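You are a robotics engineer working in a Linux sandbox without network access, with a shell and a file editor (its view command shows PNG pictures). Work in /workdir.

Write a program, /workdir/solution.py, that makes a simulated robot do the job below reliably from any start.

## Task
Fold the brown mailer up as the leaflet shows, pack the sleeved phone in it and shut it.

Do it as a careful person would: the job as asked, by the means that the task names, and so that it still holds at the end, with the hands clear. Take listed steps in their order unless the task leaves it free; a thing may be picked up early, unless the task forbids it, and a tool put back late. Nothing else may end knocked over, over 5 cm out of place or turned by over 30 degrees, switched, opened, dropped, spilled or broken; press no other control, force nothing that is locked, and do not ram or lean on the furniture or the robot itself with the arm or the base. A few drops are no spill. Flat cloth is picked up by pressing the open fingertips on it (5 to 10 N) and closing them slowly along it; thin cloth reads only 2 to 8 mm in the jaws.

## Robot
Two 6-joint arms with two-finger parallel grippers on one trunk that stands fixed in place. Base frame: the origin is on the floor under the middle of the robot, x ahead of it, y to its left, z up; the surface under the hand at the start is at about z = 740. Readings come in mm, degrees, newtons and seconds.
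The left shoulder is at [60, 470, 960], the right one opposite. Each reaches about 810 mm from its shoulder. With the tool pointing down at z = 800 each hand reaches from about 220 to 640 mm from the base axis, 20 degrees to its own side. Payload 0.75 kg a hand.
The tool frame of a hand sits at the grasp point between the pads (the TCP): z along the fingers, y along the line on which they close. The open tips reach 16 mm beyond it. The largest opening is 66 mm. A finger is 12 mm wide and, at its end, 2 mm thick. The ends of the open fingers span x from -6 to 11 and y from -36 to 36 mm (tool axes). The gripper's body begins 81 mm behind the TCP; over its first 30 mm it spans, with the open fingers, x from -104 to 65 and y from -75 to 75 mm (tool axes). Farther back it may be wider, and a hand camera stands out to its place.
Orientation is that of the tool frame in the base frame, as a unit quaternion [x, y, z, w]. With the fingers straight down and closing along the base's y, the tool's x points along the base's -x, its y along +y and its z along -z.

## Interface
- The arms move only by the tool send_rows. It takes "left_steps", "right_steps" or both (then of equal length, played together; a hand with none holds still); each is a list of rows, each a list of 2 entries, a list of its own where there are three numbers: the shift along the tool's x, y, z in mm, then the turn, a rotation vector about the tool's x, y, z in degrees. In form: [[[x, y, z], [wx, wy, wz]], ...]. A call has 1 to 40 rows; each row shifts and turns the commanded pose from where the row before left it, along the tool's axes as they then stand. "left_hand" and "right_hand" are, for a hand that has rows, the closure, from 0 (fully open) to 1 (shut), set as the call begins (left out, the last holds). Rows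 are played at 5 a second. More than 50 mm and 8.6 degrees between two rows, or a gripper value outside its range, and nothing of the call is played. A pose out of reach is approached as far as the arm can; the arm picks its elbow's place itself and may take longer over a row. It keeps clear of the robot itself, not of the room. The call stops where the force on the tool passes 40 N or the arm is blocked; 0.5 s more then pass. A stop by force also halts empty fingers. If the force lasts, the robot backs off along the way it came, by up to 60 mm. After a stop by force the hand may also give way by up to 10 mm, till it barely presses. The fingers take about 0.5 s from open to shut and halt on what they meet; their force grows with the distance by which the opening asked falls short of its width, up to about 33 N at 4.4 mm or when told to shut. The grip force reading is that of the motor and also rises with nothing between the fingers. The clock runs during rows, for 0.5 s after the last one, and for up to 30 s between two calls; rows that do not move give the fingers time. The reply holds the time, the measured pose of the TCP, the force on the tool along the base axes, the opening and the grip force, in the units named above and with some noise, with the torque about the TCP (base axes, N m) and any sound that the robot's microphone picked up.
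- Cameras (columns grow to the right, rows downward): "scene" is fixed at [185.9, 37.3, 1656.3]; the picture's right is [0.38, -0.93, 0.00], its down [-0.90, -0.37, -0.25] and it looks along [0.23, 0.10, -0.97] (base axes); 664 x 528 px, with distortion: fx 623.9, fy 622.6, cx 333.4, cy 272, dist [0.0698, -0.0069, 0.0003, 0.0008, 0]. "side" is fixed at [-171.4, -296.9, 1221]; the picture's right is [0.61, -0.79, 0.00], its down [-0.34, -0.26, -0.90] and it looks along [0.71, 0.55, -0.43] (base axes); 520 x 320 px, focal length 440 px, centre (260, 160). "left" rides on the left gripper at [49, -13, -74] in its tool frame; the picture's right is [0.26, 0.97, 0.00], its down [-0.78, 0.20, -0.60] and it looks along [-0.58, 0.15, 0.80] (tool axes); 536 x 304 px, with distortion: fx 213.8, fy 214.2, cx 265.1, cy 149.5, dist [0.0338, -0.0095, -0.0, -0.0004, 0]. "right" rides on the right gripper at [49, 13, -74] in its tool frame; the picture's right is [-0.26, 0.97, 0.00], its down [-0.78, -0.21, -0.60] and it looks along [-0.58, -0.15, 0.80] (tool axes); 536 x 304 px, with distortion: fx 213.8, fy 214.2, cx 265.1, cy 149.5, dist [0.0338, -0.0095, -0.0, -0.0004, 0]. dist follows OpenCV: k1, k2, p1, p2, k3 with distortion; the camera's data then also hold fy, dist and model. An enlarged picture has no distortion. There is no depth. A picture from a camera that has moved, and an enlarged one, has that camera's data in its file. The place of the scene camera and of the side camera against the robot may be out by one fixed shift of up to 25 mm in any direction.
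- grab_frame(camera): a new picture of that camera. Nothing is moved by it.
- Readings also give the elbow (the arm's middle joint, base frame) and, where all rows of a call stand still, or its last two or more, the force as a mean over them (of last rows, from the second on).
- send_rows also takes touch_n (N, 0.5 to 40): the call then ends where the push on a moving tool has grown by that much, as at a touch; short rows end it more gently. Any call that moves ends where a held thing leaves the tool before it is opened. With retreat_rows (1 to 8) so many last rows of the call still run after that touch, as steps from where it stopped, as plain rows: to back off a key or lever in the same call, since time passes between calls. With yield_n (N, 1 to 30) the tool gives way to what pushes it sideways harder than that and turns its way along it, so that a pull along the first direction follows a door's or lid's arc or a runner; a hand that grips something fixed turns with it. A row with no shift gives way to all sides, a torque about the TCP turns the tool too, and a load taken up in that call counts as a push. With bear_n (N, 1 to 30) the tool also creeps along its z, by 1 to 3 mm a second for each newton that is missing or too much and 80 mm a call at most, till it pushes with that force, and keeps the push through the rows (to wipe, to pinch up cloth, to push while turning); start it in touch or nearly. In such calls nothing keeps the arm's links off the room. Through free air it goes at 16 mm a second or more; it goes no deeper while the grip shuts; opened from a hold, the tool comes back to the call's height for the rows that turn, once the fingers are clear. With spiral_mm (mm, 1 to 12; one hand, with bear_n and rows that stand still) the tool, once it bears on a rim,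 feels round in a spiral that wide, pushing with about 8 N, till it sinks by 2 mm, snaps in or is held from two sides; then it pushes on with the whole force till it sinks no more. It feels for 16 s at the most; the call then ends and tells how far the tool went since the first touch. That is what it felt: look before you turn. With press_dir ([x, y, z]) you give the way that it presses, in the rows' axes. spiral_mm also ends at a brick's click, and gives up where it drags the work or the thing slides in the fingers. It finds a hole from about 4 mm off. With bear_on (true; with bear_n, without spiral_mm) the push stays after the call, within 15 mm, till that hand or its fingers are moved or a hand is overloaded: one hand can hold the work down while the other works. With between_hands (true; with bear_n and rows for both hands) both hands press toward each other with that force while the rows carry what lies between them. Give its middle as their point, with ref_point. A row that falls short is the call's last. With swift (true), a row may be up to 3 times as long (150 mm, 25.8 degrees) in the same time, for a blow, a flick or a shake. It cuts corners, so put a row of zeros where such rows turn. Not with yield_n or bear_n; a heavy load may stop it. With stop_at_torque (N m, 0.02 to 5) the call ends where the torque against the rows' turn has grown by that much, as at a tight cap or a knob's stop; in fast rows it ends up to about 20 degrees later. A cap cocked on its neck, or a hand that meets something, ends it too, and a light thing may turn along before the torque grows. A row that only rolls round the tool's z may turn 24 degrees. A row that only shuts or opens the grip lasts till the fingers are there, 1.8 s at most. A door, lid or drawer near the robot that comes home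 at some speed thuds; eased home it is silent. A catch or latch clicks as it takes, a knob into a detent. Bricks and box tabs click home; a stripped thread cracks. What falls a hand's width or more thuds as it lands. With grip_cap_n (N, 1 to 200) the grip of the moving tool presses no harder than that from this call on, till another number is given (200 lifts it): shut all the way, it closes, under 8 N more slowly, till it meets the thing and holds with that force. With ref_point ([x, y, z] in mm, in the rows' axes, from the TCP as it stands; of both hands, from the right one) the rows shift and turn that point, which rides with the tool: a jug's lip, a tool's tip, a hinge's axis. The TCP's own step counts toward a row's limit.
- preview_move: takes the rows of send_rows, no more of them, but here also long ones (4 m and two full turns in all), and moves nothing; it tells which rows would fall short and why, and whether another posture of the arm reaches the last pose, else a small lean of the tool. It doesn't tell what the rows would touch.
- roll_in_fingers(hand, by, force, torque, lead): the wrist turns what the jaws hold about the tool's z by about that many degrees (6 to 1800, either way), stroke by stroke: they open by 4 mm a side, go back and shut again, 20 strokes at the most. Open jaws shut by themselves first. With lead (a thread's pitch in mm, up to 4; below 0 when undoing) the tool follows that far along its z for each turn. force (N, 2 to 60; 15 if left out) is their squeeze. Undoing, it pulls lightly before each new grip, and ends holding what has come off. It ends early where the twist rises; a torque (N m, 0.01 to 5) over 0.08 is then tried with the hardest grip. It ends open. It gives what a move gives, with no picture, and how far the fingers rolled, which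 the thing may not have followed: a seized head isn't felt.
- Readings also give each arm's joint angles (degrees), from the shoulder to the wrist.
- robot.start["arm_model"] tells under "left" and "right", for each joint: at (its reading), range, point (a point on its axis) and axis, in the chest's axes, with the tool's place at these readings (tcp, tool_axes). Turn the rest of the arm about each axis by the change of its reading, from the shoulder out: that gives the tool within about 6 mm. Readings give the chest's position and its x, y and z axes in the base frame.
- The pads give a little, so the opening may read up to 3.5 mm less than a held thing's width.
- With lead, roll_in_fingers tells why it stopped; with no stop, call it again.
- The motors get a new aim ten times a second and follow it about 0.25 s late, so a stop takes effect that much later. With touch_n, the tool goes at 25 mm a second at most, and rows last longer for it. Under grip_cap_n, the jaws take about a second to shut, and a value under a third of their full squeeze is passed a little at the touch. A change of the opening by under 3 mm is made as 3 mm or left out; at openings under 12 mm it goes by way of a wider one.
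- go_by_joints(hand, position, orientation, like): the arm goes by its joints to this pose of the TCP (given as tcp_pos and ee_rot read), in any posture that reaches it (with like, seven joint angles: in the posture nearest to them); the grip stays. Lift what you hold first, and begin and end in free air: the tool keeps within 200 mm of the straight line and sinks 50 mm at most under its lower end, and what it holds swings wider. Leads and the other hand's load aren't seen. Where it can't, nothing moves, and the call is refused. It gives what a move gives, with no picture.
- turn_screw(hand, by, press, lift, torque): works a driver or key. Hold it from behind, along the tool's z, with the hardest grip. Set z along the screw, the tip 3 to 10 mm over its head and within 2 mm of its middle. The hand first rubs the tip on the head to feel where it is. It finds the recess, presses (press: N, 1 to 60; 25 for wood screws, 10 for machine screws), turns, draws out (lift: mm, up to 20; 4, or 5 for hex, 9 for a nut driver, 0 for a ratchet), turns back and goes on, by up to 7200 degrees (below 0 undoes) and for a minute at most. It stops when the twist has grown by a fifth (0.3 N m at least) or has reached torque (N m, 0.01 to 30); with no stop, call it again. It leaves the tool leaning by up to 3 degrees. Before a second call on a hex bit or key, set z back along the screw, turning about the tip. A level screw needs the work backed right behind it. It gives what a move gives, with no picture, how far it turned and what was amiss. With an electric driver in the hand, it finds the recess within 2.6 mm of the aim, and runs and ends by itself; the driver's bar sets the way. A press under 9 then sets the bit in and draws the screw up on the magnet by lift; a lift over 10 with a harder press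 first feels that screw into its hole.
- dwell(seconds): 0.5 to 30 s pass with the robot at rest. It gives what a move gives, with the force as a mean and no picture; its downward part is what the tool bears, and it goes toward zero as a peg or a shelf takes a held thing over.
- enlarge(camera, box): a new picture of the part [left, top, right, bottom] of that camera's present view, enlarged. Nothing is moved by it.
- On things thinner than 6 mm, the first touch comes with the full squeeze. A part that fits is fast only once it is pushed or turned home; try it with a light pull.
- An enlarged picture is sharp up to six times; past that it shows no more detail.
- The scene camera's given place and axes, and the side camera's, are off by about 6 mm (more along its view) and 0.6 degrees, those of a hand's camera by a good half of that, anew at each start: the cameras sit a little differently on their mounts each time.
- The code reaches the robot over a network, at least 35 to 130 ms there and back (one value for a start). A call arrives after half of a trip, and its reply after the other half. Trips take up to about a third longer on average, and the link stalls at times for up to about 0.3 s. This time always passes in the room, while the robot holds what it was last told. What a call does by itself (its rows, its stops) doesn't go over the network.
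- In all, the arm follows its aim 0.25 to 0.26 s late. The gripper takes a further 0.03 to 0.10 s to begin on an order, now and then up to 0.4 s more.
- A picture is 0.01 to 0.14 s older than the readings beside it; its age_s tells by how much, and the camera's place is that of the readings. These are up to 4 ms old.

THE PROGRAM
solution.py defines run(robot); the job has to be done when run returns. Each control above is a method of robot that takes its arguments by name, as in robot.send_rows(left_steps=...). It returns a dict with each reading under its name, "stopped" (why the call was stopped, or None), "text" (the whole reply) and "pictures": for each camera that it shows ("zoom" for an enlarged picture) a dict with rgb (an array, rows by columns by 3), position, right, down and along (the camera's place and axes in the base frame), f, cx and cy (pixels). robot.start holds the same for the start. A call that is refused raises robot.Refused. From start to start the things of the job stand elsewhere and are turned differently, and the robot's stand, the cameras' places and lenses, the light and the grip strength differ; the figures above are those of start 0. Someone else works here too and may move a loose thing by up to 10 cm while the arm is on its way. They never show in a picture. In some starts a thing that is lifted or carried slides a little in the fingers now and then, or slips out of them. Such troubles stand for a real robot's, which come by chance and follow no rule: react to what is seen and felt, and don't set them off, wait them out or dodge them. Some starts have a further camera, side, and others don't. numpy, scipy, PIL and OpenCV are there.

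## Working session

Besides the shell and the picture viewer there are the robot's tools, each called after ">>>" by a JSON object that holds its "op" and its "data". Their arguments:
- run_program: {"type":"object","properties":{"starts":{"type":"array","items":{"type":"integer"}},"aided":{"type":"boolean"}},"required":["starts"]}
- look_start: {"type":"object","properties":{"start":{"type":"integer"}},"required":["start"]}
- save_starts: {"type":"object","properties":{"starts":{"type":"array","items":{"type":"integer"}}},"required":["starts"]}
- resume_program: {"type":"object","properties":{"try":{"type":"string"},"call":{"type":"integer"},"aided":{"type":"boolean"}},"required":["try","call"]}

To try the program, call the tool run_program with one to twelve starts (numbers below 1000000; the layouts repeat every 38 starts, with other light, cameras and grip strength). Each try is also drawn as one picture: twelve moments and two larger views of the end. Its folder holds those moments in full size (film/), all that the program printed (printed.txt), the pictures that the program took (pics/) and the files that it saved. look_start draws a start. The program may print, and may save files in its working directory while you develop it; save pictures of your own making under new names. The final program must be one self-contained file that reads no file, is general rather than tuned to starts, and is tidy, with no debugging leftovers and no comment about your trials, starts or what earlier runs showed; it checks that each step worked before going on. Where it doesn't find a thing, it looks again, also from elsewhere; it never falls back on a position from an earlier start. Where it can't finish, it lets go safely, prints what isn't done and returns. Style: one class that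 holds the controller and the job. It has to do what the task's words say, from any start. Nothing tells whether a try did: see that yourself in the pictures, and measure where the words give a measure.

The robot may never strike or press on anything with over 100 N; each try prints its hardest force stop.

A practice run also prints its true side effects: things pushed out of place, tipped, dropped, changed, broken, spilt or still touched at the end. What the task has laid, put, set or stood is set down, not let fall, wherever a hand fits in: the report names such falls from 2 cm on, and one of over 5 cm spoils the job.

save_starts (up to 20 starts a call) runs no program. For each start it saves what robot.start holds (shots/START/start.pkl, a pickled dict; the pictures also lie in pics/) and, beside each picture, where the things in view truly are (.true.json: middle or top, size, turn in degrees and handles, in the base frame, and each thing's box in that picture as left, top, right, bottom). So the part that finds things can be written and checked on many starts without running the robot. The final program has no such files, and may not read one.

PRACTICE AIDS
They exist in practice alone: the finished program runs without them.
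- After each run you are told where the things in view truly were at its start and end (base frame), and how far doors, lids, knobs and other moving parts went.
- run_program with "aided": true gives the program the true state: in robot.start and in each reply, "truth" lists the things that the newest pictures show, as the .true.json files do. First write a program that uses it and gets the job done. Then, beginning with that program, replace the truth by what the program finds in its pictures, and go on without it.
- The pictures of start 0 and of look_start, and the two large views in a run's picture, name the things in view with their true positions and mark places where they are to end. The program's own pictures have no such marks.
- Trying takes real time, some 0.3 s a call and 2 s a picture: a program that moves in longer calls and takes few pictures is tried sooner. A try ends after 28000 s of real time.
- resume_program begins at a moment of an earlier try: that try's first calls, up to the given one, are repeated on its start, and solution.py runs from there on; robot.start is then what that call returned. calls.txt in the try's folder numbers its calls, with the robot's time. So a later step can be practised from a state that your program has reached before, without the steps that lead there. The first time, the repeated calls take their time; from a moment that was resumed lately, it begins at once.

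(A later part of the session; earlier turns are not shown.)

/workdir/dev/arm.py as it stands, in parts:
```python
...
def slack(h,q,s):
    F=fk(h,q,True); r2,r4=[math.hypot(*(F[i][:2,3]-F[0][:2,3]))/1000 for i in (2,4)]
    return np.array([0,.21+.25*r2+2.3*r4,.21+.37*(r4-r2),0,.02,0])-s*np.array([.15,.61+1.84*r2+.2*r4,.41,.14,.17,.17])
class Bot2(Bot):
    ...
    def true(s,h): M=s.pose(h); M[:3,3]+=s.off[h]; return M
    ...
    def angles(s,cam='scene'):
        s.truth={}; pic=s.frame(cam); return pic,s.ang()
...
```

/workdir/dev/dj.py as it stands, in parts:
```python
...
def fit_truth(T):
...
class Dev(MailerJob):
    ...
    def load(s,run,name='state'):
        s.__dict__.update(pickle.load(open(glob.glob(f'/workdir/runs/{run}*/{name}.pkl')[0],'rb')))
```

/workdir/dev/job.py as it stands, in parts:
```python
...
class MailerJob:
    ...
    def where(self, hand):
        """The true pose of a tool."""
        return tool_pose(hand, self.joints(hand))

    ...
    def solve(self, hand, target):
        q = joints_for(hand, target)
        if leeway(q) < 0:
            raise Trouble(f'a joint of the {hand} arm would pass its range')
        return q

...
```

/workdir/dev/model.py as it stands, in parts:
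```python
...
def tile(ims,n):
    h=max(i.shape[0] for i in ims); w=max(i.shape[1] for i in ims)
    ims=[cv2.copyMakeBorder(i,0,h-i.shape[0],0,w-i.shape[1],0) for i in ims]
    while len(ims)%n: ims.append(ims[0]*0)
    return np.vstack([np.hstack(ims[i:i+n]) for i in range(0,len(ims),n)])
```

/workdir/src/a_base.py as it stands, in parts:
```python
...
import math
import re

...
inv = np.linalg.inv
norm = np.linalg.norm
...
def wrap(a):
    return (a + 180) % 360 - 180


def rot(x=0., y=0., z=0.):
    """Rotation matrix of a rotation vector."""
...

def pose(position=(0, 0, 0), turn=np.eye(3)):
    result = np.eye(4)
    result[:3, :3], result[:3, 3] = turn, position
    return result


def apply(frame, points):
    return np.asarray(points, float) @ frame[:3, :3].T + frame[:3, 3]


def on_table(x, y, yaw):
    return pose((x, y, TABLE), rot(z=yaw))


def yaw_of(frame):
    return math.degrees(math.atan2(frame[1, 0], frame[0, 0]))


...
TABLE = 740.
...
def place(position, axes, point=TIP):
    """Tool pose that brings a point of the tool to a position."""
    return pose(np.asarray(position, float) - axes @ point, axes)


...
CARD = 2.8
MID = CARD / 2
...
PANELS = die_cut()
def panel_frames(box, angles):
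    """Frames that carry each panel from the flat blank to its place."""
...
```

```bash
cd /workdir; cat > src/b_vision.py <<'E'


# ---------------------------------------------------------------- pictures

# Hues as the logarithms of red and of blue over green.
HUES = {'grey': (0, -.03), 'table': (-.19, -.14), 'card': (.21, -.32), 'paper': (.06, -.15), 'tray': (-.18, .24),
        'sleeve': (.27, -.02), 'phone': (.6, -.08), 'label': (.08, -.6), 'other': (-.5, .55)}
KIND = {name: index for index, name in enumerate(HUES)}


def camera_frame(picture):
    u, _, v = np.linalg.svd(np.c_[picture['right'], picture['down'], picture['along']])
    return pose(picture['position'], u @ v)


def make_view(picture, frame):
    """A picture with its camera, balanced in colour by the table, and what each pixel shows."""
    rgb = cv2.GaussianBlur(picture['rgb'].astype(np.float32), (0, 0), .7) + 4
    hue = np.log(rgb[..., ::2] / rgb[..., 1:2])
    table = (norm(hue - HUES['table'], axis=2) < .13) & (rgb[..., 1] > 40)
    if table.mean() > .02:
        cast = (np.median(hue[table], axis=0) - HUES['table']).astype(np.float32)
        hue -= cast
        rgb[..., ::2] /= np.exp(cast)
    kinds = np.argmin([((hue - np.float32(known)) ** 2).sum(2) for known in HUES.values()], axis=0).astype(np.uint8)
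    bright = np.median(rgb[table, 1]) if table.any() else 120
    kinds[(rgb.max(2) < 25) | (kinds == KIND['paper']) & (rgb[..., 1] < .75 * bright)] = KIND['grey']
    return SimpleNamespace(rgb=rgb, kinds=kinds, frame=frame, centre=np.array([picture['cx'], picture['cy']]) - .5,
                           focal=np.array([picture['f'], picture.get('fy', picture['f'])]),
                           dist=picture.get('dist', np.zeros(5)))


def project(view, points, frame=None):
    """Pixels of points; those that the lens cannot see land far outside the picture."""
    local = apply(inv(view.frame if frame is None else frame), points)
    seen = norm(local[..., :2], axis=-1) < 1.6 * local[..., 2]
    x, y = np.moveaxis(local[..., :2] / np.where(seen, local[..., 2], 1e9)[..., None], -1, 0)
    k1, k2, p1, p2, k3 = view.dist
    r = x * x + y * y
    k = 1 + r * (k1 + r * (k2 + r * k3))
    bent = np.stack([x * k + 2 * p1 * x * y + p2 * (r + 2 * x * x), y * k + p1 * (r + 2 * y * y) + 2 * p2 * x * y], -1)
    return np.where(seen[..., None], bent * view.focal + view.centre, -1000)


def sample(image, pixels, smooth=True):
    return cv2.remap(image, pixels.astype(np.float32), None, cv2.INTER_LINEAR if smooth else cv2.INTER_NEAREST)


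def table_map(view, xs, ys):
    """What a view shows at a grid of places on the table."""
    x, y = np.meshgrid(xs, ys, indexing='ij')
    return sample(view.kinds, project(view, np.stack([x, y, 0 * x + TABLE], -1)), smooth=False)


def search(views, solids, kinds, guess, reach, turns, cell):
    """The pose near a guess at which some solids best cover the pixels of their kinds, and how well they do."""
    def shadows(view, turn):
        eye, frame = view.frame[:3, 3], guess @ pose(turn=rot(z=turn))
        placed = [apply(frame, solid) - eye for solid in solids]
        return [eye[:2] - guess[:2, 3] + p[:, :2] * (TABLE - eye[2]) / p[:, 2:] for p in placed]

    size = math.ceil((max(norm(np.vstack(shadows(view, turn)), axis=1).max()
                          for view in views for turn in turns[::4]) + 20) / cell)
    offsets = np.arange(-size - reach // cell, size + reach // cell + 1) * cell
    worth = np.array([1 if name in kinds else 0 if name in ('grey', 'paper') else -1 for name in HUES], np.float32)
    maps = [worth[table_map(view, guess[0, 3] + offsets, guess[1, 3] + offsets)] for view in views]
    band = cv2.getStructuringElement(cv2.MORPH_ELLIPSE, (2 * (12 // cell) + 1,) * 2)
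    best = (-1, guess)
    for turn in turns:
        scores = []
        for view, seen in zip(views, maps):
            cover = np.zeros((2 * size + 1,) * 2, np.float32)
            for shadow in shadows(view, turn):
                cv2.fillConvexPoly(cover, cv2.convexHull(np.int32((shadow[:, ::-1] / cell + size) * 16)), 1, shift=4)
            wide = cv2.dilate(cover, band)
            scores.append(cv2.matchTemplate(seen, 2 * cover - wide, cv2.TM_CCORR) / wide.sum())
        i, j = np.unravel_index(np.argmax(sum(scores)), scores[0].shape)
        total = sum(score[i, j] for score in scores)
        if total > best[0]:
            best = total, on_table(guess[0, 3] + offsets[size + i], guess[1, 3] + offsets[size + j], yaw_of(guess) + turn)
    return best[1], best[0]


def block(half_x, half_y, bottom, top):
    return np.array([(x, y, z) for x in (-half_x, half_x) for y in (-half_y, half_y) for z in (bottom, top)], float)


def mailer_solids(angles):
    frames = panel_frames(np.eye(4), angles)
    return [apply(frames[name], [(x, y, MID) for x, y in panel[3]]) for name, panel in PANELS.items()]


def blank_map():
    """The number of the panel at every half millimetre of the flat blank, 0 beside it."""
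    image = np.zeros((760, 880), np.uint8)
    for number, panel in enumerate(PANELS.values(), 1):
        cv2.fillPoly(image, [np.int32((np.array(panel[3]) + BLANK_CORNER) * 32)], number, shift=4)
    return image


def rim_samples():
    """Points along the outlines of the panels: their panel, their place and their outward normal."""
    samples = []
    for index, panel in enumerate(PANELS.values()):
        corners = np.array([(x, y, 0.) for x, y in panel[3]])
        following = np.roll(corners, -1, axis=0)
        up = np.array([0, 0, np.sign(np.cross(corners, following)[:, 2].sum())])
        for a, b in zip(corners, following):
            count = round(norm(b - a) / 5)
            samples += [(index, a + (b - a) * (i + .5) / count, np.cross(b - a, up) / norm(b - a)) for i in range(count)]
    return [np.array(column) for column in zip(*samples)]


BLANK_CORNER = np.array([220, 120])
BLANK = blank_map()
RIM_PANEL, RIM_POINT, RIM_NORMAL = rim_samples()


def frame_stack(box, angles):
    return np.array(list(panel_frames(box, angles).values()))


def carried(frames, points):
    return np.einsum('nij,nj->ni', frames[:, :3, :3], points) + frames[:, :3, 3]


def first_hit(frames, eye, rays):
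    """How far along each ray from the eye the first panel lies."""
    nearest = np.full(len(rays), np.inf)
    for number, frame in enumerate(frames, 1):
        start, ways = apply(inv(frame), eye), rays @ frame[:3, :3]
        for face in (0, CARD):
            far = (face - start[2]) / (ways[:, 2] + 1e-9)
            cells = np.clip((start[:2] + far[:, None] * ways[:, :2] + BLANK_CORNER) * 2 + .5, 0, (879, 759)).astype(int)
            nearest = np.where((BLANK[cells[:, 1], cells[:, 0]] == number) & (far > 0), np.minimum(nearest, far), nearest)
    return nearest


def contour(view, frame, frames):
    """The edges of the mailer that stand out in a view: for each sample its panel, its place on the
    panel, its pixel, the way out across it, and whether more card lies behind it."""
    eye, own = frame[:3, 3], frames[RIM_PANEL]
    local = np.einsum('nji,nj->ni', own[:, :3, :3], eye - own[:, :3, 3]) - RIM_POINT
    above = local[:, 2] > MID
    points = RIM_POINT + np.outer(above != ((local * RIM_NORMAL).sum(1) > 0), (0, 0, CARD))
    places = carried(own, points)
    rays, along = places - eye, carried(own, points + np.cross(RIM_NORMAL, (0, 0, 1))) - places
    out = np.cross(rays, along)
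    out *= (np.sign((out * (places - carried(own, RIM_POINT - 3 * RIM_NORMAL + (0, 0, MID)))).sum(1)) / norm(out, axis=1))[:, None]
    distance = norm(rays, axis=1)
    gap = np.min([(first_hit(frames, eye, rays + out * mm) - 1) * distance for mm in (1, 4.5)], axis=0)
    pixels = project(view, places, frame)
    tangent = project(view, places + along, frame) - pixels
    across = np.c_[tangent[:, 1], -tangent[:, 0]] / (norm(tangent, axis=1, keepdims=True) + 1e-9)
    across *= np.sign((across * (project(view, places + out, frame) - pixels)).sum(1))[:, None]
    keep = (gap > 5) & (pixels > 3).all(1) & (pixels < np.array(view.kinds.shape[::-1]) - 4).all(1)
    return RIM_PANEL[keep], points[keep], pixels[keep], across[keep], np.isfinite(gap[keep])


def edge_offsets(view, pixels, across, inner, reach):
    """How far across each expected edge the picture has one, in pixels, and how clearly."""
    ticks = np.arange(-reach - 3, reach + 3.1, .5)
    spots = pixels[:, None] + across[:, None] * ticks[:, None]
    rgb, kinds = sample(view.rgb, spots), sample(view.kinds, spots, smooth=False)
    red, light = rgb[..., 0] - rgb[..., 1], rgb.sum(2)
    level = light[:, 4:-8] + light[:, 8:-4] + 60
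    outline = (red[:, 4:-8] - red[:, 8:-4]) / level * 25 * (kinds[:, 12:] == KIND['table'])
    shading = abs(light[:, 4:-8] - light[:, 8:-4]) / level * 6 * (kinds[:, 12:] == KIND['card'])
    strength = np.where(inner[:, None], shading, outline) * (kinds[:, :-12] == KIND['card'])
    ticks, rows = ticks[6:-6], np.arange(len(pixels))
    peak = np.clip(np.argmax(strength / (1 + (ticks / reach) ** 2), axis=1), 1, len(ticks) - 2)
    before, at, after = (strength[rows, peak + i] for i in (-1, 0, 1))
    fine = np.clip((before - after) / np.minimum(before - 2 * at + after, -1e-6), -1, 1) / 4
    return ticks[peak] + fine, np.clip(2 * at - .3, 0, 1)


def fit(views, box, angles, slack, reaches):
    """Move the mailer, its creases and the cameras till the model's edges lie on those in the views. The slack
    tells how far 'box' and 'camera' (mm, degrees) and each named crease may be off. Gives the box,
    the angles, the cameras' frames and the share of the outline that was found in place."""
    creases = [name for name in slack if name in PANELS]
    sigma = np.r_[np.array(slack['box'])[[0, 0, 1]], [slack[name] for name in creases],
                  np.tile(np.repeat(slack['camera'], 3), len(views))]

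    def state(x):
        moves = x[3 + len(creases):].reshape(-1, 6)
        return (box @ pose((x[0], x[1], 0), rot(z=x[2])),
                {**angles, **{name: angles[name] + change for name, change in zip(creases, x[3:])}},
                [view.frame @ pose(move[:3], rot(*move[3:])) for view, move in zip(views, moves)])

    def misses(x):
        *shape, cameras = state(x)
        frames = frame_stack(*shape)
        return np.concatenate([((project(view, carried(frames[panels], points), camera) - targets) * across).sum(1)
                               for view, camera, (panels, points, targets, across, *_) in zip(views, cameras, edges)])

    x = np.zeros(len(sigma))
    for reach in reaches:
        *shape, cameras = state(x)
        edges = []
        for view, camera in zip(views, cameras):
            panels, points, pixels, across, inner = contour(view, camera, frame_stack(*shape))
            offsets, clear = edge_offsets(view, pixels, across, inner, reach) if len(panels) else (np.zeros(0),) * 2
            edges.append((panels, points, pixels + across * offsets[:, None], across, clear, inner))
        clear, inner = (np.concatenate([edge[i] for edge in edges]) for i in (4, 5))
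        miss = misses(x)
        slopes = np.array([(misses(x + step) - miss) / .01 for step in np.eye(len(x)) * .01]).T
        change = np.zeros(len(x))
        for _ in range(5):
            weights = clear * np.where(inner, .3, 1) / (1 + ((miss + slopes @ change) * 4 / reach) ** 2) / reach
            change = -np.linalg.solve(slopes.T @ (slopes * weights[:, None]) + np.diag(sigma ** -2.),
                                      slopes.T @ (weights * miss) + x / sigma ** 2)
        x += change
    return (*state(x), ((abs(misses(x)) < 1.2) & (clear > .2) & ~inner).sum() / max(100, (~inner).sum()))
E
sed -i 's/^import re$/import re\nfrom types import SimpleNamespace/; /^from scipy.ndimage/d' src/a_base.py
cat > dev/t_find.py <<'E'
from dj import *
import json,time
for i in range(38):
    s=pickle.load(open(f'/workdir/shots/{i}/start.pkl','rb')); T={}
    for f in glob.glob(f'/workdir/shots/{i}/pics/*.true.json'):
        for t in json.load(open(f))['things']: T[t['name']]=t
    B=fit_truth(T); p=s['pictures']['scene']; t0=time.time(); v=make_view(p,camera_frame(p)); t1=time.time()
    b,q=search([v],mailer_solids({}),('card',),on_table(380,100,0),300,np.arange(0,360,4),6); t2=time.time()
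    flat=dict.fromkeys(PANELS,0.)
    b2,_,_,sh=fit([v],b,flat,dict(box=(20,5),camera=(5,.3)),(8,4,2,2)); t3=time.time()
    _,_,(C,),sh2=fit([make_view(p,v.frame@np.eye(4))],b2,flat,dict(box=(.01,.01),camera=(20,.6)),(4,2,2))
    tr,qt=search([v],[block(65,95,0,11)],('tray','sleeve','phone','label'),on_table(380,-100,0),300,np.arange(0,180,6),6)
    print(i,b2[:2,3]-B[:2,3],round(wrap(yaw_of(b2)-yaw_of(B)),1),f'q {q:.2f} share {sh:.2f} {sh2:.2f} tray',tr[:2,3]-T['sleeved phone']['centre'][:2],round((yaw_of(tr)-T['sleeved phone']['yaw']+90)%180-90),f'{qt:.2f} t {t1-t0:.2f} {t2-t1:.2f} {t3-t2:.2f}')
E
python3 dev/t_find.py
```

```text
0 [27.3 15.9] 0.2 q 0.75 share 0.87 0.87 tray [24. 21.] -8 0.15 t 0.26 0.15 0.08
1 [-24.5   5.6] -0.3 q 0.91 share 0.94 0.93 tray [-22.   6.] -1 0.74 t 0.20 0.12 0.07
2 [-33.3   2.4] 0.1 q 0.91 share 0.88 0.88 tray [-18.  -8.] -2 0.73 t 0.18 0.13 0.07
3 [  6.6 -27.8] 0.4 q 0.76 share 0.83 0.83 tray [  2. -17.] -1 0.49 t 0.18 0.13 0.07
4 [  6.3 -12.6] 0.4 q 0.65 share 0.66 0.66 tray [ 15. -17.] 1 0.79 t 0.19 0.13 0.07
5 [17.8 -8.7] -0.3 q 0.88 share 0.80 0.80 tray [21. -7.] 2 0.34 t 0.19 0.14 0.07
6 [-9.8 19. ] 0.2 q 0.92 share 0.98 0.98 tray [-8. 24.] -5 0.47 t 0.18 0.14 0.07
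7 [-12.6   1.8] 0.2 q 0.89 share 1.00 1.00 tray [-12.   6.] -1 0.78 t 0.19 0.13 0.07
8 [28.2 -3.1] 0.0 q 0.89 share 0.88 0.86 tray [35.  3.] -2 0.39 t 0.18 0.14 0.07
9 [-37.   17.4] -0.0 q 0.88 share 0.91 0.91 tray [-39.  15.] -3 0.71 t 0.16 0.11 0.06
10 [-40.3  12.6] -0.4 q 0.92 share 0.93 0.93 tray [-36.   9.] 3 0.49 t 0.16 0.11 0.06
11 [19.2 -8.4] 0.5 q 0.90 share 0.88 0.88 tray [ 25. -10.] 2 0.84 t 0.16 0.11 0.05
12 [ 13.2 -18.7] -0.7 q 0.90 share 0.92 0.92 tray [ 13. -18.] -2 0.29 t 0.17 0.11 0.06
13 [ 4.2 20.1] -0.0 q 0.93 share 1.00 0.99 tray [ 9. 22.] -1 0.32 t 0.16 0.11 0.05
14 [-25.4 -19.7] -0.8 q 0.93 share 0.94 0.94 tray [-12. -18.] 2 0.31 t 0.15 0.10 0.05
15 [-18.4 -20.5] -0.1 q 0.89 share 0.90 0.90 tray [-13. -24.] 3 0.45 t 0.16 0.10 0.05
16 [21.1  7.7] -0.3 q 0.91 share 0.97 0.97 tray [26. 11.] -3 0.70 t 0.15 0.10 0.05
17 [-4.2 27.7] 0.6 q 0.74 share 0.80 0.80 tray [ 9. 30.] 1 0.63 t 0.15 0.10 0.05
18 [32.8 -7. ] -0.2 q 0.90 share 0.95 0.95 tray [36. -4.] 0 0.81 t 0.15 0.10 0.05
19 [ 3.  13.3] 0.5 q 0.88 share 0.90 0.90 tray [ 5. 11.] 4 0.79 t 0.15 0.10 0.05
20 [14.3  9. ] 0.1 q 0.81 share 0.74 0.73 tray [23. 14.] 1 0.36 t 0.12 0.07 0.04
21 [ 0.  -9.9] 0.9 q 0.72 share 0.65 0.64 tray [  2. -10.] 4 0.66 t 0.12 0.07 0.03
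22 [-22.4  11.5] 0.2 q 0.91 share 0.93 0.93 tray [-14.  10.] -3 0.63 t 0.12 0.06 0.04
23 [-27.8  26.6] 0.0 q 0.92 share 1.00 1.00 tray [-21.  30.] -2 0.33 t 0.15 0.11 0.05
24 [ 9.3 16.1] -0.6 q 0.93 share 0.97 0.97 tray [7. 7.] -1 0.81 t 0.15 0.10 0.05
25 [12.3 -7.7] -0.2 q 0.74 share 0.71 0.71 tray [11.  0.] -1 0.50 t 0.15 0.10 0.05
26 [15.4 18.1] 0.3 q 0.84 share 0.87 0.87 tray [24. 14.] 1 0.62 t 0.15 0.10 0.05
27 [-17.3 -11.1] -0.2 q 0.68 share 0.78 0.79 tray [-14. -10.] 1 0.54 t 0.15 0.10 0.05
28 [ 0.4 -9. ] 0.0 q 0.88 share 0.90 0.90 tray [8. 1.] 1 0.46 t 0.16 0.11 0.05
29 [-22.6 -14.2] -0.0 q 0.65 share 0.78 0.78 tray [-18. -13.] 2 0.72 t 0.16 0.10 0.05
30 [ 18.6 -21. ] -0.6 q 0.84 share 0.81 0.81 tray [ 15. -15.] -1 0.34 t 0.15 0.10 0.05
31 [  7.3 -22.2] -0.4 q 0.87 share 0.88 0.88 tray [ 11. -23.] -2 0.69 t 0.16 0.10 0.05
32 [-0.2 -8.1] 0.2 q 0.70 share 0.80 0.81 tray [ 2. -7.] -1 0.80 t 0.15 0.10 0.05
33 [26.6  3.4] 0.2 q 0.84 share 0.78 0.78 tray [36.  4.] -1 0.75 t 0.15 0.10 0.05
34 [ -0.  -23.3] 0.5 q 0.79 share 0.74 0.73 tray [ 10. -26.] 0 0.37 t 0.19 0.14 0.07
35 [ 13.2 -15.4] -0.1 q 0.82 share 0.80 0.80 tray [ 16. -15.] 3 0.50 t 0.18 0.15 0.07
36 [-3.4 24.2] 0.8 q 0.78 share 0.68 0.68 tray [-2. 27.] 1 0.41 t 0.18 0.13 0.06
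37 [-19.3  17.3] -0.2 q 0.87 share 0.91 0.91 tray [-17.  19.] 0 0.44 t 0.19 0.14 0.07
```

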